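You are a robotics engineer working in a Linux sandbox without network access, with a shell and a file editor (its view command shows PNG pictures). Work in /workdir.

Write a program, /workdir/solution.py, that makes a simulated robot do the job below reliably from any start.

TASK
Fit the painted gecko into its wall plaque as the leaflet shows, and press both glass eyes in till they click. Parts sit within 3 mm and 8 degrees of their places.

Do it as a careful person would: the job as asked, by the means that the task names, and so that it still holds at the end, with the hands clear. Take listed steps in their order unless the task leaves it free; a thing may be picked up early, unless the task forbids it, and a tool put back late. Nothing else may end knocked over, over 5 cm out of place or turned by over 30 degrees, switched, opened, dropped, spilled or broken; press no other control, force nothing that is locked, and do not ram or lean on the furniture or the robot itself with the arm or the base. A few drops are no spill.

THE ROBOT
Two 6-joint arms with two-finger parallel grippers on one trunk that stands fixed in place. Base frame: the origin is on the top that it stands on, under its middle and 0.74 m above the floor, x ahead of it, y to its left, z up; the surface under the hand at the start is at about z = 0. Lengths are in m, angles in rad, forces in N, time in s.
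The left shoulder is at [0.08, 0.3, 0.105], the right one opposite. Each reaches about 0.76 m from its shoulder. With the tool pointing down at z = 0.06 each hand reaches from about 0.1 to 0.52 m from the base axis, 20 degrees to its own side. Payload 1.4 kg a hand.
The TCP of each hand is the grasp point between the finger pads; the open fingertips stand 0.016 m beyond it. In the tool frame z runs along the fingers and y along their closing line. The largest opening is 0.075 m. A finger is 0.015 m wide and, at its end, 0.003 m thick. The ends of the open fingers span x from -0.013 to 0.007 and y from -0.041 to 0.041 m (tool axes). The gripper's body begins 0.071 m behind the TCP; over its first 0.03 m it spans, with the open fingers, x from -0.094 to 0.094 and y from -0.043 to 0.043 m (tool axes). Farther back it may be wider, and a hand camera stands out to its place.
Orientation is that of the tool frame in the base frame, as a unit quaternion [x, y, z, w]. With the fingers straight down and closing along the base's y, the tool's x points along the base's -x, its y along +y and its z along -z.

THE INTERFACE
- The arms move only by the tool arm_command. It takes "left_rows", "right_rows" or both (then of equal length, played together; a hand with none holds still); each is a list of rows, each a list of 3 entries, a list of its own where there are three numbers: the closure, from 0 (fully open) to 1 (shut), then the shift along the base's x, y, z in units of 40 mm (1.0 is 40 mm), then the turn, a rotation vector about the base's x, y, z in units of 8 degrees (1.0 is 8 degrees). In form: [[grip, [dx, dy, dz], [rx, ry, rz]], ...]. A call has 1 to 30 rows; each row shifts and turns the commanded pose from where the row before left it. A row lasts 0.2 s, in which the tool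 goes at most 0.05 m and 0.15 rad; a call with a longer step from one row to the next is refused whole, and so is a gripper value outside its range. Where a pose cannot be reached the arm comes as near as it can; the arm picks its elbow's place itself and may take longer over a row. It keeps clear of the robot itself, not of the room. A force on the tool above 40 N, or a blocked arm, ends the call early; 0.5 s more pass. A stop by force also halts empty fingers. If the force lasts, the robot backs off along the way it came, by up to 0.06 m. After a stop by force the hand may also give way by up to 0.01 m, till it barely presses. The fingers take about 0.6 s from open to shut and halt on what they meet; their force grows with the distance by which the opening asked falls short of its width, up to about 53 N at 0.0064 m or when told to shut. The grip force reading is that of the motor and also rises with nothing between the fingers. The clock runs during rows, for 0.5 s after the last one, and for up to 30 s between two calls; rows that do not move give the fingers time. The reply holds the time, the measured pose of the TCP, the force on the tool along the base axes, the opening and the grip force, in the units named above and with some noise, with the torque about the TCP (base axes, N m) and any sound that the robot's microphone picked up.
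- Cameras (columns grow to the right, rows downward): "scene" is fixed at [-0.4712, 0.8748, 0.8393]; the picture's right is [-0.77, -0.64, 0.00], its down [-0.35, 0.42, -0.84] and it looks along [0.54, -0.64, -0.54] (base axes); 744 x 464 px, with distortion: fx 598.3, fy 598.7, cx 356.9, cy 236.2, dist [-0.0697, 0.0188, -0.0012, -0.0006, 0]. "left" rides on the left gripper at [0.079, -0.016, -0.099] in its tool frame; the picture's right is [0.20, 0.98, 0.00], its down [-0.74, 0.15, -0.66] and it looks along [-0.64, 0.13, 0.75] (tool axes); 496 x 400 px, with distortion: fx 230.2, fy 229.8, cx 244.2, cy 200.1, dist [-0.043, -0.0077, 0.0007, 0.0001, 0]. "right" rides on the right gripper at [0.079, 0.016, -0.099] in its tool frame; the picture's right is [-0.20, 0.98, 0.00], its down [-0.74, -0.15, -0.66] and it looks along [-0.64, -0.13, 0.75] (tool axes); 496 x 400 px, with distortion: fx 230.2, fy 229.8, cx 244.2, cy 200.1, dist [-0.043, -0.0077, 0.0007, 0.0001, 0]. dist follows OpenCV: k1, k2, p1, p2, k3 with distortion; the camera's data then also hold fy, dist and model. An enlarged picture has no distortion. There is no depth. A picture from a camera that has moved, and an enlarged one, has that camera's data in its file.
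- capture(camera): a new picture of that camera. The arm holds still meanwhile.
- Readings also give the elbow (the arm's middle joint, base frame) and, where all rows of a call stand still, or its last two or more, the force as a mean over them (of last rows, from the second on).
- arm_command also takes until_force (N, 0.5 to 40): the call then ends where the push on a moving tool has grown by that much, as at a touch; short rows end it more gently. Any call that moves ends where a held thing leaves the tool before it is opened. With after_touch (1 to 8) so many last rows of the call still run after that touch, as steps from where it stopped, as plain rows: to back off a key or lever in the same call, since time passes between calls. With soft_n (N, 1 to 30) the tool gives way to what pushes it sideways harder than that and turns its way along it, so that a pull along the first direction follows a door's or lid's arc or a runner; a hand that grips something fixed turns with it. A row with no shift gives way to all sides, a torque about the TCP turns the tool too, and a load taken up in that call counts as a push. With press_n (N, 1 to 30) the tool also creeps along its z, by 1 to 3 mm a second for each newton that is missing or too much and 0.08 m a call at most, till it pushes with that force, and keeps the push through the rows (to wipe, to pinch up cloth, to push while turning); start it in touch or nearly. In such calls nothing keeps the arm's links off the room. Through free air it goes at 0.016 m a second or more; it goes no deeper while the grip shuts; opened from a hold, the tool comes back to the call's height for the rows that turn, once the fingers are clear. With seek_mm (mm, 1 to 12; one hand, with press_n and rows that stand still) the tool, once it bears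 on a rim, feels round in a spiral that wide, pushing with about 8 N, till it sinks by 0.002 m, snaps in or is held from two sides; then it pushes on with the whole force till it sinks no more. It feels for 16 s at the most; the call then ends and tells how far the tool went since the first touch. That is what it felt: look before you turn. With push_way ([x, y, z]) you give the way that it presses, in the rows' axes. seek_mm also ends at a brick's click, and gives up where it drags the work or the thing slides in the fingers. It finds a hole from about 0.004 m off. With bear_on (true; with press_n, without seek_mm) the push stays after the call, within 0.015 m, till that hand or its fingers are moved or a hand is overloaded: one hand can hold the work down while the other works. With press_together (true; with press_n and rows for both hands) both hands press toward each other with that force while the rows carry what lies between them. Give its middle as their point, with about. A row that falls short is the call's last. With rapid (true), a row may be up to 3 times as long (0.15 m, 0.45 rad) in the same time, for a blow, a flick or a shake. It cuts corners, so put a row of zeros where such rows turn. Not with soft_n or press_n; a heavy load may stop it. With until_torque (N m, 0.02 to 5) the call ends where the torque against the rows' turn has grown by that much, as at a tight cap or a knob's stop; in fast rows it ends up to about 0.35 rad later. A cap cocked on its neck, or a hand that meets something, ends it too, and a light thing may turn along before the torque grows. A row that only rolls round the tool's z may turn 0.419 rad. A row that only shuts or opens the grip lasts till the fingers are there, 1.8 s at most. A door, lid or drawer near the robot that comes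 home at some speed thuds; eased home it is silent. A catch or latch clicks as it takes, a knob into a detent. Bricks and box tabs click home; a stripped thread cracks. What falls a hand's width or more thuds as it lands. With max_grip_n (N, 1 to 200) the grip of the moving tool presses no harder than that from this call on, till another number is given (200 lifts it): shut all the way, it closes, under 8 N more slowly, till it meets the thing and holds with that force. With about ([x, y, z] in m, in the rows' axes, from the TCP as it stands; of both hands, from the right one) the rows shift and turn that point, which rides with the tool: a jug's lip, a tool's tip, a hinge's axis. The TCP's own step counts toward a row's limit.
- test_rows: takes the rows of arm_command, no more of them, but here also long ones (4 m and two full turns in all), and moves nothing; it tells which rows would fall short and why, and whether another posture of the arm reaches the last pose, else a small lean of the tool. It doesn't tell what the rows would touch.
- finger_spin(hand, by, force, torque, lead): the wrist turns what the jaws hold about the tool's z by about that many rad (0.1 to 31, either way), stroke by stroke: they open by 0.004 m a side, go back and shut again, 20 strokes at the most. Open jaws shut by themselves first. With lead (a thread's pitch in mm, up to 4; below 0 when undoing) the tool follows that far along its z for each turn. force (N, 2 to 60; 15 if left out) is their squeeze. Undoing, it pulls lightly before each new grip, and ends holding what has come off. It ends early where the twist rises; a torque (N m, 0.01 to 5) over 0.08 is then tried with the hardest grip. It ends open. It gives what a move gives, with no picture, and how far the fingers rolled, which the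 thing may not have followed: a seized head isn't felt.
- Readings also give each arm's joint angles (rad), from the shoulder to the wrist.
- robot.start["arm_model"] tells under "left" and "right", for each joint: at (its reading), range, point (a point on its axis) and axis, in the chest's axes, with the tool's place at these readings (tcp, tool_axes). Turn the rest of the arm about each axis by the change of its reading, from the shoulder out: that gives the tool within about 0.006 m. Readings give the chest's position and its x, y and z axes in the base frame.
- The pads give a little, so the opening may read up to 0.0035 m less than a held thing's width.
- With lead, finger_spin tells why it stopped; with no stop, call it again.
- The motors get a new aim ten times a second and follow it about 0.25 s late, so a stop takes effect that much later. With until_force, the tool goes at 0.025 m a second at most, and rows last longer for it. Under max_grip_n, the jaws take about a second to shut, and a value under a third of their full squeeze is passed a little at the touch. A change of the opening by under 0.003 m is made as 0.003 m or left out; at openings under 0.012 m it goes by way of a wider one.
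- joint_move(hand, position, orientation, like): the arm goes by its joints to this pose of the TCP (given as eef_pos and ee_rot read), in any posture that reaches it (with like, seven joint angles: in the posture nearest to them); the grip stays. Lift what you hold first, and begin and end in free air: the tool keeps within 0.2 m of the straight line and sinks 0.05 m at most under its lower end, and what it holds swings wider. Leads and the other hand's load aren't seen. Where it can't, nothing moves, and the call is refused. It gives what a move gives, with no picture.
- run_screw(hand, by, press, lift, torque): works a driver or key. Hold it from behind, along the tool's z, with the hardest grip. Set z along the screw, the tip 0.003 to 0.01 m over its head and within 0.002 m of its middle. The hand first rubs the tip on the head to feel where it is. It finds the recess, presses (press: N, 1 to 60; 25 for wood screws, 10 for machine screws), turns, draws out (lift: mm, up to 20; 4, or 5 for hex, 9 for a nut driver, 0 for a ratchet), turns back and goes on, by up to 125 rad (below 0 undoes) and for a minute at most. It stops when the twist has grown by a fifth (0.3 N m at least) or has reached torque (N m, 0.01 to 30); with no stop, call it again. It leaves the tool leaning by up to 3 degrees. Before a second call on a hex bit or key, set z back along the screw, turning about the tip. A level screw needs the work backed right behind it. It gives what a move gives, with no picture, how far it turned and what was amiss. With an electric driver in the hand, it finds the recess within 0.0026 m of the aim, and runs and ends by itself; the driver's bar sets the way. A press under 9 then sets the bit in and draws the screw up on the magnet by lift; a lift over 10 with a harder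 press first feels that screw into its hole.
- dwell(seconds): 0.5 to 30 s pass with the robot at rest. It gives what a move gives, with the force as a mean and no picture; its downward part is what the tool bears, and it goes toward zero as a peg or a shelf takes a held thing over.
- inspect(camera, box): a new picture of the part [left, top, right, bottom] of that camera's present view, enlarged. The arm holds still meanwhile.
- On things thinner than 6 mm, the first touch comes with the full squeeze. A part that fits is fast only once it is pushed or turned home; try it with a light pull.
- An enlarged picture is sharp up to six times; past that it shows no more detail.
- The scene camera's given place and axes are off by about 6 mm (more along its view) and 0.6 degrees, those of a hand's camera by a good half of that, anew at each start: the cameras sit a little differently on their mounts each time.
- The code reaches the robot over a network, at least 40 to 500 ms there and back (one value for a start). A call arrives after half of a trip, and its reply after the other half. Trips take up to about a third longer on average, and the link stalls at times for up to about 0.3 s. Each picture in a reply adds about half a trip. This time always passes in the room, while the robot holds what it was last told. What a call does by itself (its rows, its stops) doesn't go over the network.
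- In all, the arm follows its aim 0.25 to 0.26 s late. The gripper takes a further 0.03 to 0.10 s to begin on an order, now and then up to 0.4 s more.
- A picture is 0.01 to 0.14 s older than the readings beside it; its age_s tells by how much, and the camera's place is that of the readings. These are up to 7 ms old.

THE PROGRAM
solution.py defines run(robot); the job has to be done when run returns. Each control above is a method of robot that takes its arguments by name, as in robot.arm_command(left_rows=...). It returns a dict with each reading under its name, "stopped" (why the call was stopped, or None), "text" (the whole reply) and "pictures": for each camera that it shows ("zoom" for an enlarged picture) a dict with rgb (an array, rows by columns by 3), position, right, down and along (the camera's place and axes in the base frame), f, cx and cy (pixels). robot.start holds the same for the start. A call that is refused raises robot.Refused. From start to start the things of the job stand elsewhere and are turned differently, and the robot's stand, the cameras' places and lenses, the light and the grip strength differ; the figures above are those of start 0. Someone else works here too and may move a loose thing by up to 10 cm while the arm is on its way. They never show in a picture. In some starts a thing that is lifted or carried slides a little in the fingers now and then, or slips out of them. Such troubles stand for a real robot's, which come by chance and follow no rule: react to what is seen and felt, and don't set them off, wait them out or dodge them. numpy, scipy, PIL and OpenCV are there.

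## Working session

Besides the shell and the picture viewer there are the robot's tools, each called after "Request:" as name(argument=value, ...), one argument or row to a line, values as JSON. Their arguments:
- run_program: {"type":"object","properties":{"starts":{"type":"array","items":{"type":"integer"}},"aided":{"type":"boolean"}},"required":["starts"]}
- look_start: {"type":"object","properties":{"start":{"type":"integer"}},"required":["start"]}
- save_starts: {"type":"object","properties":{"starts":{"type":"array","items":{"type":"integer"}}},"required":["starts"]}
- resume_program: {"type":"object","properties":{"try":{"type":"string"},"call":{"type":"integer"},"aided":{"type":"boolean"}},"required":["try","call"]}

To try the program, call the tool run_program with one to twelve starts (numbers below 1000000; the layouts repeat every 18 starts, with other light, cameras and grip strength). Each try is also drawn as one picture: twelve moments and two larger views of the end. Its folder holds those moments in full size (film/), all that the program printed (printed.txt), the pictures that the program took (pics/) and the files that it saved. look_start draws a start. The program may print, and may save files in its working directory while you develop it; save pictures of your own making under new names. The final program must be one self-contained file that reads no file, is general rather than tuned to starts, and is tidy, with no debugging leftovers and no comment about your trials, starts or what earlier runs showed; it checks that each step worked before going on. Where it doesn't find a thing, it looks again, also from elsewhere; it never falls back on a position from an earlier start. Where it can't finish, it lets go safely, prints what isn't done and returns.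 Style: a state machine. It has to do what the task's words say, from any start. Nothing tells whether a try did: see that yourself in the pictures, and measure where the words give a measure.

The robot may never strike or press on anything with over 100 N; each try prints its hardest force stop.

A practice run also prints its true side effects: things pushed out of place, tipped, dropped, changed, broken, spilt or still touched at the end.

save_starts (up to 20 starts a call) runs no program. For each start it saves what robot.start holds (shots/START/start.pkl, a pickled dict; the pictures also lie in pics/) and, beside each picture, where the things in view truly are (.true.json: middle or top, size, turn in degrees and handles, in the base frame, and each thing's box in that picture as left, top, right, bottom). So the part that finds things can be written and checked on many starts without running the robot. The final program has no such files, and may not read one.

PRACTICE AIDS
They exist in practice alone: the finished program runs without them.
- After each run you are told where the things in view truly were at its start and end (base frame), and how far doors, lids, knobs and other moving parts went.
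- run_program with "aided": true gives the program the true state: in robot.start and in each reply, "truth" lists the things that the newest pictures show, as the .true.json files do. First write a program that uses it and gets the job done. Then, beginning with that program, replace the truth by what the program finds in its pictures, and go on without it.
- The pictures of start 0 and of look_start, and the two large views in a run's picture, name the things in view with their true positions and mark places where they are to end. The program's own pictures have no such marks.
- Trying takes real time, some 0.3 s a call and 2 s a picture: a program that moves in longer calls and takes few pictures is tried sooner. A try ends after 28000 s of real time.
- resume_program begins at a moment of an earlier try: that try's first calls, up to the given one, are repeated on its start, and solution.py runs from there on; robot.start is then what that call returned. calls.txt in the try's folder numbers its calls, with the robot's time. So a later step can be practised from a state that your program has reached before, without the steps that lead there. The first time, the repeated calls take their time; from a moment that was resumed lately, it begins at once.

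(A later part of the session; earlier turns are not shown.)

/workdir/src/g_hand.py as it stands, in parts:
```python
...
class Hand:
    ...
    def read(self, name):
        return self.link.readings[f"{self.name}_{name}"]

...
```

Request:
run_program(
  starts=[4020,4021,4022,4023,4024,4025,4026,4027,4028,4029,4030,4031],
)

```text
start 4020: the program ran to its end; ended at 597 s after 489 calls; force stops 0; side effects: none; picture: runs/034_start4020/film.png
truly, at the start (base frame, m): gecko plaque middle [0.355, 0.042, 0.008], turned -96.0 degrees; gecko body middle [0.187, 0.193, 0.008], turned 84.0 degrees; gecko head middle [0.384, -0.392, 0.008], turned 95.0 degrees; thick tail piece middle [0.241, -0.309, 0.018], turned 135.0 degrees; curled tail piece middle [0.272, 0.342, 0.018], turned 3.0 degrees; right front leg middle [0.465, -0.38, 0.008], turned -55.0 degrees; left front leg middle [0.385, 0.304, 0.018], turned -105.0 degrees; right hind leg middle [0.368, 0.471, 0.013], turned 156.0 degrees; left hind leg middle [0.353, -0.206, 0.018], turned -60.0 degrees; glass eye middle [0.46, 0.325, 0.021], turned -90.0 degrees; glass eye middle [0.277, 0.442, 0.016], turned -13.0 degrees; left gecko board middle [0.36, 0.345, 0.009], turned -90.0 degrees; right gecko board middle [0.36, -0.245, 0.005], turned -90.0 degrees; gecko leaflet middle [0.616, 0.054, 0.133], turned -90.0 degrees
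truly, at the end (base frame, m): gecko plaque middle [0.355, 0.042, 0.008], turned -96.0 degrees; gecko body middle [0.357, 0.073, 0.018], turned -97.0 degrees; gecko head middle [0.374, 0.152, 0.018], turned -96.0 degrees; thick tail piece middle [0.351, -0.024, 0.018], turned -96.0 degrees; curled tail piece middle [0.309, -0.05, 0.018], turned -96.0 degrees; right front leg middle [0.408, 0.104, 0.018], turned -97.0 degrees; left front leg middle [0.323, 0.134, 0.018], turned -96.0 degrees; right hind leg middle [0.403, 0.027, 0.018], turned -96.0 degrees; left hind leg middle [0.313, 0.028, 0.018], turned -96.0 degrees; glass eye middle [0.386, 0.151, 0.029], turned -132.0 degrees; glass eye middle [0.365, 0.153, 0.029], turned -154.0 degrees; left gecko board middle [0.36, 0.345, 0.009], turned -90.0 degrees; right gecko board middle [0.36, -0.245, 0.005], turned -90.0 degrees
The eye is set on its socket.
The eye has clicked home.
The eye is set on its socket.
The eye has clicked home.
Done: both eyes are home, and every part sits within 1.0 mm and 1.2 degrees of its place.

start 4021: the program ran to its end; ended at 568 s after 448 calls; force stops 0; side effects: none; picture: runs/034_start4021/film.png
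truly, at the start (base frame, m): gecko plaque middle [0.378, 0.05, 0.008], turned -88.0 degrees; gecko body middle [0.432, 0.435, 0.018], turned -138.0 degrees; gecko head middle [0.515, -0.339, 0.008], turned -51.0 degrees; thick tail piece middle [0.203, -0.185, 0.012], turned 131.0 degrees; curled tail piece middle [0.22, 0.151, 0.008], turned 20.0 degrees; right front leg middle [0.351, -0.338, 0.018], turned -26.0 degrees; left front leg middle [0.385, 0.304, 0.018], turned -105.0 degrees; right hind leg middle [0.522, 0.31, 0.008], turned 125.0 degrees; left hind leg middle [0.353, -0.206, 0.018], turned -60.0 degrees; glass eye middle [0.46, 0.325, 0.021], turned -90.0 degrees; glass eye middle [0.278, 0.493, 0.006], turned -150.0 degrees; left gecko board middle [0.36, 0.345, 0.009], turned -90.0 degrees; right gecko board middle [0.36, -0.245, 0.005], turned -90.0 degrees; gecko leaflet middle [0.626, 0.035, 0.133], turned -87.0 degrees
truly, at the end (base frame, m): gecko plaque middle [0.378, 0.05, 0.008], turned -88.0 degrees; gecko body middle [0.375, 0.08, 0.018], turned -87.0 degrees; gecko head middle [0.38, 0.162, 0.018], turned -88.0 degrees; thick tail piece middle [0.252, -0.112, 0.012], turned 137.0 degrees; curled tail piece middle [0.22, 0.151, 0.008], turned 20.0 degrees; right front leg middle [0.351, -0.338, 0.018], turned -26.0 degrees; left front leg middle [0.385, 0.304, 0.018], turned -105.0 degrees; right hind leg middle [0.522, 0.31, 0.008], turned 125.0 degrees; left hind leg middle [0.353, -0.206, 0.018], turned -60.0 degrees; glass eye middle [0.46, 0.325, 0.021], turned -90.0 degrees; left gecko board middle [0.36, 0.345, 0.009], turned -90.0 degrees; right gecko board middle [0.36, -0.245, 0.005], turned -90.0 degrees
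The thick tail has slipped out of the fingers.
Looking for the thick tail.
Stopped. Not fitted: thick tail, curled tail, left front leg, right front leg, left hind leg, right hind leg, eye, eye

start 4022: the program ran to its end; ended at 799 s after 599 calls; force stops 0; side effects: none; picture: runs/034_start4022/film.png
truly, at the start (base frame, m): gecko plaque middle [0.351, 0.058, 0.008], turned -90.0 degrees; gecko body middle [0.466, 0.415, 0.018], turned -16.0 degrees; gecko head middle [0.44, -0.151, 0.018], turned -44.0 degrees; curled tail piece middle [0.241, 0.488, 0.008], turned -22.0 degrees; right front leg middle [0.445, -0.328, 0.018], turned -52.0 degrees; left front leg middle [0.385, 0.304, 0.018], turned -105.0 degrees; right hind leg middle [0.19, 0.234, 0.008], turned 11.0 degrees; left hind leg middle [0.353, -0.206, 0.018], turned -60.0 degrees; glass eye middle [0.46, 0.325, 0.021], turned -90.0 degrees; glass eye middle [0.348, 0.133, 0.016], turned 4.0 degrees; left gecko board middle [0.36, 0.345, 0.009], turned -90.0 degrees; right gecko board middle [0.36, -0.245, 0.005], turned -90.0 degrees; gecko leaflet middle [0.61, 0.043, 0.133], turned -91.0 degrees
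truly, at the end (base frame, m): gecko plaque middle [0.351, 0.058, 0.008], turned -90.0 degrees; gecko body middle [0.35, 0.089, 0.018], turned -91.0 degrees; gecko head middle [0.358, 0.169, 0.018], turned -90.0 degrees; thick tail piece middle [0.355, -0.007, 0.018], turned -89.0 degrees; curled tail piece middle [0.314, -0.04, 0.018], turned -90.0 degrees; right front leg middle [0.397, 0.125, 0.018], turned -91.0 degrees; left front leg middle [0.31, 0.145, 0.018], turned -90.0 degrees; right hind leg middle [0.401, 0.046, 0.018], turned -90.0 degrees; left hind leg middle [0.311, 0.038, 0.018], turned -90.0 degrees; left gecko board middle [0.36, 0.346, 0.009], turned -90.0 degrees
Looking for the thick tail.
The thick tail has not gone in yet.
The eye is set on its socket.
The eye has clicked home.
The eye is set on its socket.
The eye has clicked home.
Done: both eyes are home, and every part sits within 1.3 mm and 1.0 degrees of its place.

start 4023: the program ran to its end; ended at 656 s after 513 calls; force stops 0; side effects: none; picture: runs/034_start4023/film.png
truly, at the start (base frame, m): gecko plaque middle [0.329, -0.064, 0.008], turned -88.0 degrees; gecko body middle [0.461, 0.309, 0.013], turned -87.0 degrees; gecko head middle [0.468, -0.394, 0.012], turned -150.0 degrees; thick tail piece middle [0.178, -0.206, 0.008], turned 82.0 degrees; curled tail piece middle [0.322, 0.384, 0.008], turned 37.0 degrees; right front leg middle [0.392, -0.487, 0.008], turned 63.0 degrees; left front leg middle [0.335, 0.204, 0.018], turned -105.0 degrees; right hind leg middle [0.146, 0.141, 0.008], turned 88.0 degrees; left hind leg middle [0.303, -0.306, 0.018], turned -60.0 degrees; glass eye middle [0.41, 0.225, 0.021], turned -90.0 degrees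; glass eye middle [0.454, 0.1, 0.006], turned -77.0 degrees; left gecko board middle [0.31, 0.245, 0.009], turned -90.0 degrees; right gecko board middle [0.31, -0.345, 0.005], turned -90.0 degrees; gecko leaflet middle [0.564, -0.063, 0.133], turned -89.0 degrees
truly, at the end (base frame, m): gecko plaque middle [0.329, -0.064, 0.008], turned -88.0 degrees; gecko body middle [0.326, -0.034, 0.018], turned -88.0 degrees; gecko head middle [0.332, 0.048, 0.018], turned -90.0 degrees; thick tail piece middle [0.335, -0.129, 0.018], turned -87.0 degrees; curled tail piece middle [0.296, -0.163, 0.018], turned -88.0 degrees; right front leg middle [0.372, 0.006, 0.018], turned -87.0 degrees; left front leg middle [0.284, 0.022, 0.018], turned -87.0 degrees; right hind leg middle [0.378, -0.073, 0.018], turned -88.0 degrees; left hind leg middle [0.288, -0.084, 0.018], turned -88.0 degrees; glass eye middle [0.322, 0.047, 0.029], turned 59.0 degrees; glass eye middle [0.343, 0.047, 0.029], turned 77.0 degrees; right gecko board middle [0.31, -0.345, 0.005], turned -90.0 degrees; left gecko board middle [0.31, 0.245, 0.009], turned -90.0 degrees
Looking for the thick tail.
The eye is set on its socket.
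The eye has clicked home.
The eye is set on its socket.
The eye has clicked home.
Done: both eyes are home, and every part sits within 0.9 mm and 1.9 degrees of its place.

start 4024: the program ran to its end; ended at 614 s after 487 calls; force stops 0; side effects: none; picture: runs/034_start4024/film.png
truly, at the start (base frame, m): gecko plaque middle [0.378, 0.103, 0.008], turned -87.0 degrees; gecko body middle [0.326, 0.518, 0.015], turned 129.0 degrees; gecko head middle [0.489, -0.258, 0.018], turned -154.0 degrees; thick tail piece middle [0.231, -0.243, 0.018], turned -124.0 degrees; curled tail piece middle [0.305, 0.339, 0.018], turned -76.0 degrees; right front leg middle [0.222, -0.116, 0.016], turned -116.0 degrees; left front leg middle [0.385, 0.354, 0.018], turned -105.0 degrees; right hind leg middle [0.191, 0.226, 0.008], turned 78.0 degrees; left hind leg middle [0.353, -0.156, 0.018], turned -60.0 degrees; glass eye middle [0.133, 0.212, 0.006], turned -139.0 degrees; left gecko board middle [0.36, 0.395, 0.009], turned -90.0 degrees; right gecko board middle [0.36, -0.195, 0.005], turned -90.0 degrees; gecko leaflet middle [0.627, 0.128, 0.133], turned -89.0 degrees
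truly, at the end (base frame, m): gecko plaque middle [0.378, 0.103, 0.008], turned -87.0 degrees; gecko body middle [0.375, 0.133, 0.018], turned -87.0 degrees; gecko head middle [0.378, 0.214, 0.018], turned -86.0 degrees; thick tail piece middle [0.385, 0.037, 0.018], turned -87.0 degrees; curled tail piece middle [0.348, 0.003, 0.018], turned -87.0 degrees; right front leg middle [0.42, 0.173, 0.018], turned -86.0 degrees; left front leg middle [0.332, 0.187, 0.018], turned -87.0 degrees; right hind leg middle [0.428, 0.094, 0.018], turned -87.0 degrees; left hind leg middle [0.339, 0.081, 0.018], turned -86.0 degrees; glass eye middle [0.39, 0.215, 0.029], turned -108.0 degrees; glass eye middle [0.369, 0.213, 0.029], turned -154.0 degrees; left gecko board middle [0.36, 0.395, 0.009], turned -90.0 degrees
The eye is set on its socket.
The eye has clicked home.
The eye is set on its socket.
The eye has clicked home.
Done: both eyes are home, and every part sits within 1.0 mm and 1.0 degrees of its place.

start 4025: the program ran to its end; ended at 731 s after 578 calls; force stops 0; side effects: none; picture: runs/034_start4025/film.png
truly, at the start (base frame, m): gecko plaque middle [0.377, 0.042, 0.008], turned -92.0 degrees; gecko body middle [0.443, 0.434, 0.018], turned -45.0 degrees; gecko head middle [0.244, -0.269, 0.018], turned 93.0 degrees; thick tail piece middle [0.251, -0.343, 0.018], turned 5.0 degrees; curled tail piece middle [0.553, 0.349, 0.008], turned -26.0 degrees; right front leg middle [0.511, -0.274, 0.013], turned -72.0 degrees; left front leg middle [0.385, 0.304, 0.018], turned -105.0 degrees; right hind leg middle [0.262, 0.431, 0.018], turned -63.0 degrees; left hind leg middle [0.353, -0.206, 0.018], turned -60.0 degrees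; glass eye middle [0.46, 0.325, 0.021], turned -90.0 degrees; glass eye middle [0.481, 0.584, 0.006], turned -43.0 degrees; left gecko board middle [0.36, 0.345, 0.009], turned -90.0 degrees; right gecko board middle [0.36, -0.245, 0.005], turned -90.0 degrees; gecko leaflet middle [0.637, 0.043, 0.133], turned -90.0 degrees
truly, at the end (base frame, m): gecko plaque middle [0.377, 0.042, 0.008], turned -92.0 degrees; gecko body middle [0.377, 0.073, 0.018], turned -92.0 degrees; gecko head middle [0.388, 0.153, 0.018], turned -91.0 degrees; thick tail piece middle [0.379, -0.023, 0.018], turned -91.0 degrees; curled tail piece middle [0.337, -0.054, 0.018], turned -91.0 degrees; right front leg middle [0.426, 0.109, 0.018], turned -92.0 degrees; left front leg middle [0.339, 0.13, 0.018], turned -92.0 degrees; right hind leg middle [0.425, 0.029, 0.018], turned -92.0 degrees; left hind leg middle [0.336, 0.023, 0.018], turned -92.0 degrees; glass eye middle [0.399, 0.153, 0.029], turned -117.0 degrees; glass eye middle [0.378, 0.153, 0.029], turned -97.0 degrees; left gecko board middle [0.36, 0.345, 0.009], turned -90.0 degrees
Looking for the eye.
The eye is set on its socket.
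The eye has clicked home.
The eye is set on its socket.
The eye has clicked home.
Done: both eyes are home, and every part sits within 1.8 mm and 1.1 degrees of its place.

start 4026: the program ran to its end; ended at 893 s after 553 calls; force stops 0; side effects: none; picture: runs/034_start4026/film.png
truly, at the start (base frame, m): gecko plaque middle [0.375, 0.037, 0.008], turned -89.0 degrees; gecko body middle [0.409, 0.44, 0.018], turned -16.0 degrees; gecko head middle [0.197, -0.089, 0.008], turned 71.0 degrees; thick tail piece middle [0.242, -0.188, 0.018], turned -63.0 degrees; curled tail piece middle [0.222, 0.13, 0.008], turned 115.0 degrees; right front leg middle [0.455, -0.391, 0.008], turned 14.0 degrees; left front leg middle [0.355, 0.302, 0.018], turned -112.0 degrees; right hind leg middle [0.256, 0.48, 0.014], turned -145.0 degrees; left hind leg middle [0.353, -0.206, 0.018], turned -60.0 degrees; glass eye middle [0.432, 0.314, 0.021], turned -97.0 degrees; glass eye middle [0.276, 0.312, 0.016], turned 86.0 degrees; right gecko board middle [0.36, -0.245, 0.005], turned -90.0 degrees; left gecko board middle [0.335, 0.345, 0.009], turned -97.0 degrees; gecko leaflet middle [0.625, 0.04, 0.133], turned -88.0 degrees
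truly, at the end (base frame, m): gecko plaque middle [0.375, 0.037, 0.008], turned -89.0 degrees; gecko body middle [0.373, 0.068, 0.018], turned -90.0 degrees; gecko head middle [0.38, 0.149, 0.018], turned -89.0 degrees; thick tail piece middle [0.379, -0.029, 0.018], turned -89.0 degrees; curled tail piece middle [0.34, -0.061, 0.018], turned -90.0 degrees; right front leg middle [0.42, 0.105, 0.018], turned -89.0 degrees; left front leg middle [0.333, 0.124, 0.018], turned -90.0 degrees; right hind leg middle [0.424, 0.028, 0.018], turned -90.0 degrees; left hind leg middle [0.335, 0.017, 0.018], turned -89.0 degrees; glass eye middle [0.392, 0.149, 0.029], turned 58.0 degrees; glass eye middle [0.371, 0.149, 0.029], turned 177.0 degrees; left gecko board middle [0.336, 0.346, 0.009], turned -97.0 degrees; right gecko board middle [0.36, -0.245, 0.005], turned -90.0 degrees
The eye has not gone in yet.
The eye is set on its socket.
The eye has clicked home.
The eye is set on its socket.
The eye has clicked home.
Done: both eyes are home, and every part sits within 0.8 mm and 1.0 degrees of its place.

start 4027: the program ran to its end; ended at 868 s after 537 calls; force stops 0; side effects: none; picture: runs/034_start4027/film.png
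truly, at the start (base frame, m): gecko plaque middle [0.379, 0.053, 0.008], turned -90.0 degrees; gecko body middle [0.326, 0.499, 0.008], turned -178.0 degrees; gecko head middle [0.238, -0.201, 0.018], turned 6.0 degrees; thick tail piece middle [0.339, -0.318, 0.018], turned -33.0 degrees; curled tail piece middle [0.202, 0.149, 0.008], turned -136.0 degrees; right front leg middle [0.219, -0.121, 0.008], turned -117.0 degrees; left front leg middle [0.379, 0.301, 0.018], turned -107.0 degrees; right hind leg middle [0.381, 0.387, 0.018], turned -173.0 degrees; left hind leg middle [0.353, -0.206, 0.018], turned -60.0 degrees; glass eye middle [0.455, 0.319, 0.021], turned -92.0 degrees; glass eye middle [0.616, 0.409, 0.006], turned 177.0 degrees; right gecko board middle [0.36, -0.245, 0.005], turned -90.0 degrees; left gecko board middle [0.356, 0.343, 0.009], turned -92.0 degrees; gecko leaflet middle [0.621, 0.031, 0.133], turned -92.0 degrees
truly, at the end (base frame, m): gecko plaque middle [0.379, 0.053, 0.008], turned -90.0 degrees; gecko body middle [0.377, 0.083, 0.018], turned -90.0 degrees; gecko head middle [0.386, 0.165, 0.018], turned -90.0 degrees; thick tail piece middle [0.382, -0.013, 0.018], turned -90.0 degrees; curled tail piece middle [0.342, -0.045, 0.018], turned -89.0 degrees; right front leg middle [0.425, 0.121, 0.018], turned -90.0 degrees; left front leg middle [0.337, 0.14, 0.018], turned -90.0 degrees; right hind leg middle [0.428, 0.043, 0.018], turned -91.0 degrees; left hind leg middle [0.338, 0.034, 0.018], turned -90.0 degrees; glass eye middle [0.397, 0.164, 0.029], turned -127.0 degrees; glass eye middle [0.376, 0.164, 0.029], turned 168.0 degrees; left gecko board middle [0.355, 0.343, 0.009], turned -92.0 degrees
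The eye is set on its socket.
The eye has clicked home.
The eye is set on its socket.
The eye has clicked home.
Done: both eyes are home, and every part sits within 0.8 mm and 0.9 degrees of its place.

start 4028: the program ran to its end; ended at 650 s after 529 calls; force stops 0; side effects: none; picture: runs/034_start4028/film.png
truly, at the start (base frame, m): gecko plaque middle [0.364, 0.063, 0.008], turned -92.0 degrees; gecko body middle [0.386, 0.428, 0.018], turned -32.0 degrees; gecko head middle [0.193, -0.112, 0.008], turned -114.0 degrees; thick tail piece middle [0.305, -0.342, 0.018], turned -7.0 degrees; curled tail piece middle [0.206, 0.465, 0.008], turned -66.0 degrees; right front leg middle [0.492, -0.35, 0.014], turned -175.0 degrees; left front leg middle [0.385, 0.304, 0.018], turned -105.0 degrees; right hind leg middle [0.197, 0.291, 0.008], turned -36.0 degrees; left hind leg middle [0.339, -0.206, 0.018], turned -59.0 degrees; glass eye middle [0.46, 0.325, 0.021], turned -90.0 degrees; glass eye middle [0.174, 0.403, 0.006], turned -93.0 degrees; left gecko board middle [0.36, 0.345, 0.009], turned -90.0 degrees; right gecko board middle [0.347, -0.245, 0.005], turned -89.0 degrees; gecko leaflet middle [0.619, 0.035, 0.133], turned -90.0 degrees
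truly, at the end (base frame, m): gecko plaque middle [0.364, 0.063, 0.008], turned -92.0 degrees; gecko body middle [0.363, 0.093, 0.018], turned -92.0 degrees; gecko head middle [0.374, 0.173, 0.018], turned -94.0 degrees; thick tail piece middle [0.364, -0.004, 0.018], turned -92.0 degrees; curled tail piece middle [0.324, -0.033, 0.018], turned -93.0 degrees; right front leg middle [0.412, 0.129, 0.018], turned -92.0 degrees; left front leg middle [0.325, 0.151, 0.018], turned -92.0 degrees; right hind leg middle [0.412, 0.05, 0.018], turned -91.0 degrees; left hind leg middle [0.322, 0.045, 0.018], turned -92.0 degrees; glass eye middle [0.386, 0.172, 0.029], turned -76.0 degrees; glass eye middle [0.365, 0.173, 0.029], turned -162.0 degrees; left gecko board middle [0.36, 0.345, 0.009], turned -90.0 degrees; right gecko board middle [0.347, -0.245, 0.005], turned -89.0 degrees
The head has slipped out of the fingers.
Looking for the head.
The eye is set on its socket.
The eye has clicked home.
The eye is set on its socket.
The eye has not clicked yet.
The eye has clicked home.
Done: both eyes are home, and every part sits within 0.9 mm and 1.5 degrees of its place.

start 4029: the program ran to its end; ended at 667 s after 528 calls; force stops 0; side effects: none; picture: runs/034_start4029/film.png
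truly, at the start (base frame, m): gecko plaque middle [0.373, -0.046, 0.008], turned -87.0 degrees; gecko body middle [0.383, 0.36, 0.017], turned 106.0 degrees; gecko head middle [0.224, -0.423, 0.018], turned 129.0 degrees; thick tail piece middle [0.205, -0.15, 0.008], turned 5.0 degrees; curled tail piece middle [0.182, 0.128, 0.008], turned -9.0 degrees; right front leg middle [0.429, -0.284, 0.018], turned 39.0 degrees; left front leg middle [0.385, 0.204, 0.018], turned -105.0 degrees; right hind leg middle [0.507, 0.295, 0.015], turned 138.0 degrees; left hind leg middle [0.34, -0.301, 0.018], turned -64.0 degrees; glass eye middle [0.46, 0.225, 0.021], turned -90.0 degrees; glass eye middle [0.318, 0.334, 0.016], turned 4.0 degrees; left gecko board middle [0.36, 0.245, 0.009], turned -90.0 degrees; right gecko board middle [0.345, -0.341, 0.005], turned -94.0 degrees; gecko leaflet middle [0.618, -0.044, 0.133], turned -94.0 degrees
truly, at the end (base frame, m): gecko plaque middle [0.374, -0.046, 0.008], turned -87.0 degrees; gecko body middle [0.37, -0.016, 0.018], turned -88.0 degrees; gecko head middle [0.374, 0.066, 0.018], turned -86.0 degrees; thick tail piece middle [0.38, -0.111, 0.018], turned -87.0 degrees; curled tail piece middle [0.342, -0.146, 0.018], turned -87.0 degrees; right front leg middle [0.415, 0.024, 0.018], turned -86.0 degrees; left front leg middle [0.327, 0.038, 0.018], turned -87.0 degrees; right hind leg middle [0.422, -0.054, 0.018], turned -87.0 degrees; left hind leg middle [0.334, -0.068, 0.018], turned -87.0 degrees; glass eye middle [0.386, 0.066, 0.029], turned 57.0 degrees; glass eye middle [0.365, 0.065, 0.029], turned 160.0 degrees; right gecko board middle [0.345, -0.341, 0.005], turned -94.0 degrees
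The eye is set on its socket.
The eye has clicked home.
The eye is set on its socket.
The eye has clicked home.
Done: both eyes are home, and every part sits within 1.1 mm and 1.1 degrees of its place.

start 4030: the program ran to its end; ended at 658 s after 551 calls; force stops 0; side effects: none; picture: runs/034_start4030/film.png
truly, at the start (base frame, m): gecko plaque middle [0.327, -0.005, 0.008], turned -88.0 degrees; gecko body middle [0.46, 0.364, 0.014], turned 65.0 degrees; gecko head middle [0.149, -0.129, 0.008], turned 41.0 degrees; thick tail piece middle [0.173, -0.312, 0.015], turned 102.0 degrees; curled tail piece middle [0.186, 0.145, 0.008], turned -1.0 degrees; right front leg middle [0.416, -0.227, 0.018], turned 108.0 degrees; left front leg middle [0.335, 0.254, 0.018], turned -105.0 degrees; right hind leg middle [0.286, 0.385, 0.018], turned -20.0 degrees; left hind leg middle [0.303, -0.256, 0.018], turned -60.0 degrees; glass eye middle [0.41, 0.275, 0.021], turned -90.0 degrees; glass eye middle [0.281, 0.231, 0.016], turned 26.0 degrees; left gecko board middle [0.31, 0.295, 0.009], turned -90.0 degrees; right gecko board middle [0.31, -0.295, 0.005], turned -90.0 degrees; gecko leaflet middle [0.569, 0.027, 0.133], turned -92.0 degrees
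truly, at the end (base frame, m): gecko plaque middle [0.327, -0.005, 0.008], turned -88.0 degrees; gecko body middle [0.325, 0.025, 0.018], turned -88.0 degrees; gecko head middle [0.331, 0.106, 0.018], turned -88.0 degrees; thick tail piece middle [0.332, -0.071, 0.018], turned -88.0 degrees; curled tail piece middle [0.293, -0.103, 0.018], turned -89.0 degrees; right front leg middle [0.371, 0.064, 0.018], turned -88.0 degrees; left front leg middle [0.283, 0.08, 0.018], turned -88.0 degrees; right hind leg middle [0.376, -0.015, 0.018], turned -88.0 degrees; left hind leg middle [0.287, -0.025, 0.018], turned -88.0 degrees; glass eye middle [0.321, 0.105, 0.029], turned 71.0 degrees; glass eye middle [0.342, 0.106, 0.029], turned 177.0 degrees; right gecko board middle [0.31, -0.295, 0.005], turned -90.0 degrees; left gecko board middle [0.31, 0.295, 0.009], turned -90.0 degrees
The left hind leg has slipped out of the fingers.
Looking for the left hind leg.
The eye is set on its socket.
The eye has clicked home.
The eye is set on its socket.
The eye has clicked home.
Done: both eyes are home, and every part sits within 0.7 mm and 0.4 degrees of its place.

start 4031: the program ran to its end; ended at 626 s after 539 calls; force stops 0; side effects: none; picture: runs/034_start4031/film.png
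truly, at the start (base frame, m): gecko plaque middle [0.32, 0.05, 0.008], turned -90.0 degrees; gecko body middle [0.5, 0.336, 0.008], turned 131.0 degrees; gecko head middle [0.476, -0.316, 0.008], turned 46.0 degrees; thick tail piece middle [0.132, 0.009, 0.008], turned 106.0 degrees; curled tail piece middle [0.151, 0.215, 0.008], turned -72.0 degrees; right front leg middle [0.395, -0.353, 0.017], turned -79.0 degrees; left front leg middle [0.335, 0.304, 0.018], turned -105.0 degrees; right hind leg middle [0.351, 0.42, 0.018], turned 48.0 degrees; left hind leg middle [0.303, -0.206, 0.018], turned -60.0 degrees; glass eye middle [0.41, 0.325, 0.021], turned -90.0 degrees; glass eye middle [0.177, 0.126, 0.006], turned 45.0 degrees; left gecko board middle [0.31, 0.345, 0.009], turned -90.0 degrees; right gecko board middle [0.31, -0.245, 0.005], turned -90.0 degrees; gecko leaflet middle [0.566, 0.044, 0.133], turned -89.0 degrees
truly, at the end (base frame, m): gecko plaque middle [0.32, 0.05, 0.008], turned -90.0 degrees; gecko body middle [0.319, 0.081, 0.018], turned -90.0 degrees; gecko head middle [0.327, 0.161, 0.018], turned -89.0 degrees; thick tail piece middle [0.324, -0.016, 0.018], turned -90.0 degrees; curled tail piece middle [0.283, -0.047, 0.018], turned -90.0 degrees; right front leg middle [0.366, 0.118, 0.018], turned -90.0 degrees; left front leg middle [0.279, 0.137, 0.018], turned -90.0 degrees; right hind leg middle [0.368, 0.039, 0.018], turned -90.0 degrees; left hind leg middle [0.28, 0.03, 0.018], turned -90.0 degrees; glass eye middle [0.339, 0.161, 0.029], turned -115.0 degrees; glass eye middle [0.318, 0.161, 0.029], turned -154.0 degrees; left gecko board middle [0.31, 0.345, 0.009], turned -90.0 degrees; right gecko board middle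 [0.31, -0.245, 0.005], turned -90.0 degrees
The body has slipped out of the fingers.
Looking for the body.
The eye is set on its socket.
The eye has clicked home.
The eye is set on its socket.
The eye has clicked home.
Done: both eyes are home, and every part sits within 1.1 mm and 1.2 degrees of its place.
```

```bash
cd /workdir && ls runs/034_start4021 && ls runs/034_start4021/pics | wc -l && python3 - <<'E'
import re
L=open('runs/034_start4021/calls.txt').read().splitlines()
print(len(L))
for l in L[95:200]:
    print(l[:170])
E
```

```text
calls.txt
film
film.png
pics
printed.txt
solution.py
308
448
96 105.4 s arm_command
97 106.6 s arm_command
98 106.6 s inspect
99 107.2 s test_rows
100 112.7 s arm_command
101 112.8 s inspect
102 114.7 s arm_command
103 114.8 s inspect
104 115.9 s arm_command
105 117.4 s arm_command
106 119.1 s arm_command
107 120.7 s arm_command
108 120.7 s inspect
109 120.9 s test_rows
110 126.7 s arm_command
111 126.8 s inspect
112 128.5 s arm_command
113 128.5 s inspect
114 130.2 s arm_command
115 130.3 s inspect
116 132.0 s arm_command
117 132.0 s inspect
118 133.7 s arm_command
119 133.7 s inspect
120 135.0 s arm_command
121 136.1 s arm_command
122 137.5 s arm_command
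123 138.9 s arm_command
124 140.0 s arm_command
125 140.1 s inspect
126 140.9 s test_rows
127 146.1 s arm_command
128 146.1 s test_rows
129 149.9 s arm_command
130 150.0 s inspect
131 152.1 s arm_command
132 152.1 s inspect
133 153.2 s arm_command
134 154.8 s arm_command
135 155.7 s arm_command
136 156.7 s arm_command
137 157.7 s arm_command
138 158.9 s arm_command
139 160.4 s arm_command
140 160.5 s inspect
141 161.2 s test_rows
142 164.4 s arm_command
143 164.4 s inspect
144 165.4 s arm_command
145 167.6 s arm_command
146 168.6 s arm_command
147 169.8 s arm_command
148 171.1 s arm_command
149 172.5 s arm_command
150 173.7 s arm_command
151 173.7 s inspect
152 174.3 s test_rows
153 179.0 s arm_command
154 179.1 s test_rows
155 185.3 s arm_command
156 185.3 s inspect
157 187.4 s arm_command
158 187.5 s inspect
159 188.6 s arm_command
160 189.5 s arm_command
161 190.5 s arm_command
162 191.5 s arm_command
163 192.4 s arm_command
164 194.0 s arm_command
165 195.0 s arm_command
166 196.0 s arm_command
167 197.6 s arm_command
168 199.3 s arm_command
169 199.4 s inspect
170 199.5 s test_rows
171 202.3 s arm_command
172 202.3 s inspect
173 204.1 s arm_command
174 204.1 s inspect
175 205.8 s arm_command
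176 205.8 s inspect
177 207.5 s arm_command
178 207.5 s inspect
179 208.6 s arm_command
180 209.8 s arm_command
181 211.1 s arm_command
182 212.5 s arm_command
183 213.7 s arm_command
184 213.7 s inspect
185 214.4 s test_rows
186 219.8 s arm_command
187 219.9 s test_rows
188 223.8 s arm_command
189 223.9 s inspect
190 225.9 s arm_command
191 225.9 s inspect
192 227.0 s arm_command
193 228.5 s arm_command
194 229.7 s arm_command
195 231.4 s arm_command
196 231.4 s inspect
197 231.6 s test_rows
198 234.2 s arm_command
199 235.3 s arm_command
200 236.7 s arm_command
```

View /workdir/runs/034_start4021/film.png

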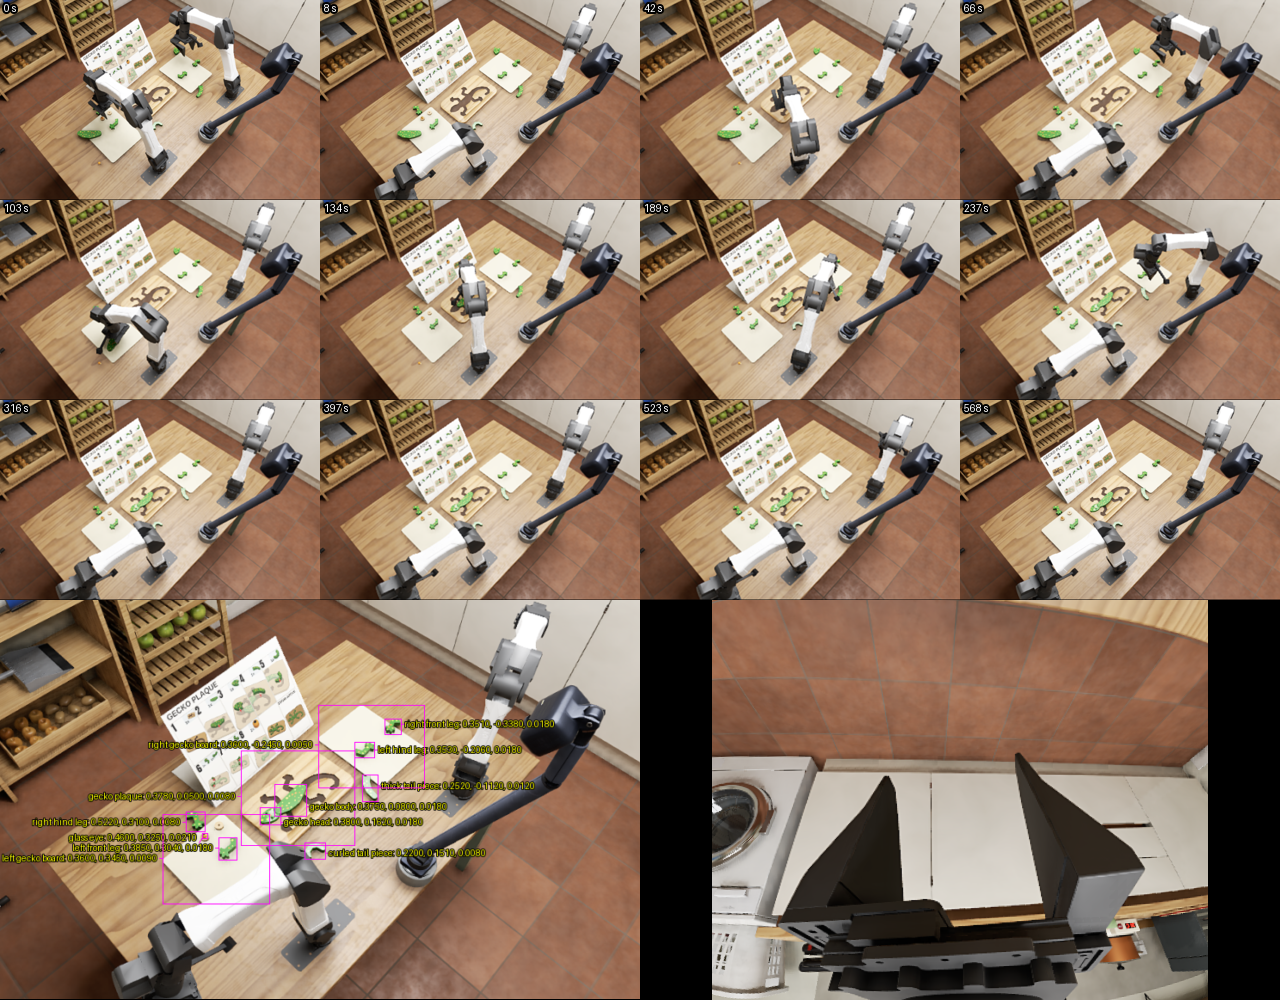

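```bash
cd /workdir && ls runs/034_start4021/pics | grep png | tr '\n' ' '; echo; ls runs/034_start4021/film; sed -n 200,300p runs/034_start4021/calls.txt | tr '\n' ';'; cat dev/mont.py; ls src dev; wc -l src/*
```

```text
000_left.png 000_right.png 000_scene.png 001_scene.png 002_zoom.png 004_zoom.png 007_scene.png 008_scene.png 012_right.png 015_right.png 018_right.png 022_right.png 025_right.png 029_right.png 036_left.png 039_left.png 042_left.png 046_left.png 049_left.png 053_left.png 056_left.png 057_zoom.png 058_zoom.png 059_zoom.png 061_zoom.png 062_zoom.png 065_left.png 066_zoom.png 073_right.png 074_zoom.png 075_zoom.png 076_zoom.png 077_zoom.png 078_zoom.png 081_right.png 082_zoom.png 084_zoom.png 090_zoom.png 093_zoom.png 102_zoom.png 106_zoom.png 115_zoom.png 119_zoom.png 121_zoom.png 127_zoom.png 131_zoom.png 133_zoom.png 135_zoom.png 137_zoom.png 140_zoom.png 146_zoom.png 153_zoom.png 155_zoom.png 164_zoom.png 167_zoom.png 176_zoom.png 182_zoom.png 184_zoom.png 197_zoom.png 200_zoom.png 202_zoom.png 204_zoom.png 206_zoom.png 213_zoom.png 219_zoom.png 221_zoom.png 226_zoom.png 235_right.png 236_zoom.png 239_right.png 240_zoom.png 244_scene.png 247_right.png 248_zoom.png 251_right.png 252_zoom.png 256_right.png 257_zoom.png 260_right.png 261_zoom.png 266_left.png 272_right.png 273_zoom.png 274_zoom.png 279_left.png 285_right.png 286_zoom.png 287_zoom.png 292_left.png 298_right.png 299_zoom.png 304_left.png 310_right.png 311_zoom.png 316_left.png 321_right.png 326_left.png 327_zoom.png 328_zoom.png 334_right.png 335_zoom.png 340_left.png 341_zoom.png 344_left.png 348_left.png 353_right.png 354_zoom.png 355_zoom.png 358_right.png 361_right.png 367_left.png 370_left.png 373_left.png 379_right.png 380_zoom.png 381_zoom.png 384_right.png 385_zoom.png 388_right.png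 389_zoom.png 394_left.png 398_left.png 401_left.png 406_right.png 407_zoom.png 410_right.png 411_zoom.png 414_right.png 420_left.png 423_left.png 426_left.png 431_right.png 432_zoom.png 435_right.png 439_right.png 444_left.png 447_left.png 450_left.png 455_right.png 458_right.png 462_right.png 467_left.png 468_zoom.png 469_zoom.png 472_left.png 475_left.png 481_right.png 482_zoom.png 485_right.png 486_zoom.png 489_right.png 490_zoom.png 491_zoom.png 492_zoom.png 
00_0s.png
01_8s.png
02_42s.png
03_66s.png
04_103s.png
05_134s.png
06_189s.png
07_237s.png
08_316s.png
09_397s.png
10_523s.png
11_568s.png
200 236.7 s arm_command;201 238.1 s arm_command;202 238.2 s test_rows;203 239.5 s arm_command;204 239.6 s capture;205 239.7 s inspect;206 240.2 s test_rows;207 244.7 s arm_command;208 244.8 s capture;209 244.9 s inspect;210 245.3 s test_rows;211 251.3 s arm_command;212 251.3 s capture;213 251.6 s test_rows;214 256.0 s arm_command;215 256.0 s capture;216 256.1 s inspect;217 256.6 s test_rows;218 261.0 s arm_command;219 261.0 s capture;220 261.2 s inspect;221 261.6 s test_rows;222 267.6 s arm_command;223 267.6 s capture;224 267.8 s inspect;225 268.2 s test_rows;226 272.1 s arm_command;227 272.2 s capture;228 272.3 s inspect;229 272.6 s test_rows;230 277.4 s arm_command;231 277.5 s test_rows;232 280.4 s arm_command;233 280.5 s capture;234 280.7 s test_rows;235 283.7 s arm_command;236 283.8 s test_rows;237 286.7 s arm_command;238 286.8 s capture;239 286.9 s inspect;240 287.2 s inspect;241 287.6 s test_rows;242 290.6 s arm_command;243 290.7 s test_rows;244 294.9 s arm_command;245 294.9 s capture;246 295.1 s test_rows;247 299.3 s arm_command;248 299.4 s test_rows;249 303.5 s arm_command;250 303.6 s capture;251 303.7 s inspect;252 303.9 s inspect;253 304.3 s test_rows;254 308.4 s arm_command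;255 308.5 s test_rows;256 312.1 s arm_command;257 312.1 s capture;258 312.4 s test_rows;259 316.0 s arm_command;260 316.1 s test_rows;261 319.9 s arm_command;262 319.9 s capture;263 320.1 s inspect;264 320.4 s test_rows;265 324.1 s arm_command;266 324.2 s test_rows;267 327.0 s arm_command;268 327.0 s capture;269 327.2 s test_rows;270 330.0 s arm_command;271 330.1 s test_rows;272 333.0 s arm_command;273 333.1 s capture;274 333.2 s inspect;275 333.5 s test_rows;276 336.4 s arm_command;277 336.5 s test_rows;278 338.3 s arm_command;279 338.3 s capture;280 338.6 s test_rows;281 340.3 s arm_command;282 340.4 s test_rows;283 342.2 s arm_command;284 342.2 s capture;285 342.5 s test_rows;286 344.4 s arm_command;287 344.5 s test_rows;288 349.1 s arm_command;289 349.2 s capture;290 349.3 s inspect;291 349.6 s inspect;292 349.9 s test_rows;293 354.4 s arm_command;294 354.5 s test_rows;295 359.1 s arm_command;296 359.1 s capture;297 359.3 s inspect;298 359.7 s test_rows;299 364.2 s arm_command;300 364.3 s test_rows;import sys,glob,cv2,numpy as np
def mont(ims,cols,w,out,labels=None):
    ims=[cv2.imread(i) if isinstance(i,str) else i for i in ims]
    ims=[cv2.resize(i,(w,int(i.shape[0]*w/i.shape[1])),interpolation=cv2.INTER_AREA if i.shape[1]>w else cv2.INTER_CUBIC) for i in ims]
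    h=max(i.shape[0] for i in ims);rows=-(-len(ims)//cols)
    M=np.zeros((rows*h,cols*w,3),np.uint8)
    for k,i in enumerate(ims):
        if labels: cv2.putText(i,str(labels[k]),(3,14),0,.5,(255,0,255),1,cv2.LINE_AA)
        M[k//cols*h:k//cols*h+i.shape[0],k%cols*w:(k%cols+1)*w]=i
    cv2.imwrite(out,M)
if __name__=='__main__':
    f=sys.argv[4:];mont(f,int(sys.argv[2]),int(sys.argv[3]),sys.argv[1],[x.split('/')[-1][:-4] for x in f])
dev:
G.pkl
an1.pkl
an1.py
an2.py
an3.py
an4.py
an5.py
an6.py
an7.py
an8.py
an9.py
ba.pkl
base0.py
brief.py
build.py
calls.py
crop.py
devlayer.py
e1.py
ed.py
endcheck.py
exp1.py
exp2.py
exp3.py
exp4.py
eyes.pkl
eyes_res.pkl
fing1.py
fing2.py
gen_model.py
grasps.py
kin0.py
lay.py
lib.py
lint.py
load.py
mk1.py
mk2.py
mk3.py
mk4.py
mk5.py
mk6.py
mk_eyes.py
model.pkl
mont.py
q.py
recess.pkl
self.pkl
selfdata.py
selffit.pkl
t.py
t_cover.py
t_eye.py
t_eye2.py
t_eyemodel.py
t_eyes.py
t_grid.py
t_held.py
t_mount.py
t_names.py
t_parts.py
t_plan.py
t_plq.py
t_seat.py
t_self.py
t_self2.py
t_table.py
v1.py
views.pkl
x_cap.py
x_doubt.py
x_eyes.py
x_seek.py
x_self.py
x_self2.py
x_stop.py
x_tap.py
x_v.py

src:
a_geom.py
b_shapes.py
c_view.py
d_parts.py
e_table.py
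f_eyes.py
g_hand.py
h_room.py
i_plan.py
j_world.py
k_job.py
   171 src/a_geom.py
   132 src/b_shapes.py
   190 src/c_view.py
   192 src/d_parts.py
   148 src/e_table.py
   156 src/f_eyes.py
   424 src/g_hand.py
   101 src/h_room.py
   233 src/i_plan.py
   332 src/j_world.py
   502 src/k_job.py
  2581 total
```

```bash
cd /workdir && P=runs/034_start4021/pics && python3 dev/mont.py v/a.png 4 400 $P/081_right.png $P/082_zoom.png $P/084_zoom.png $P/213_zoom.png $P/219_zoom.png $P/221_zoom.png $P/226_zoom.png $P/235_right.png $P/236_zoom.png $P/239_right.png $P/240_zoom.png $P/248_zoom.png $P/252_zoom.png $P/257_zoom.png $P/261_zoom.png $P/273_zoom.png
```

```text
(no output)
```

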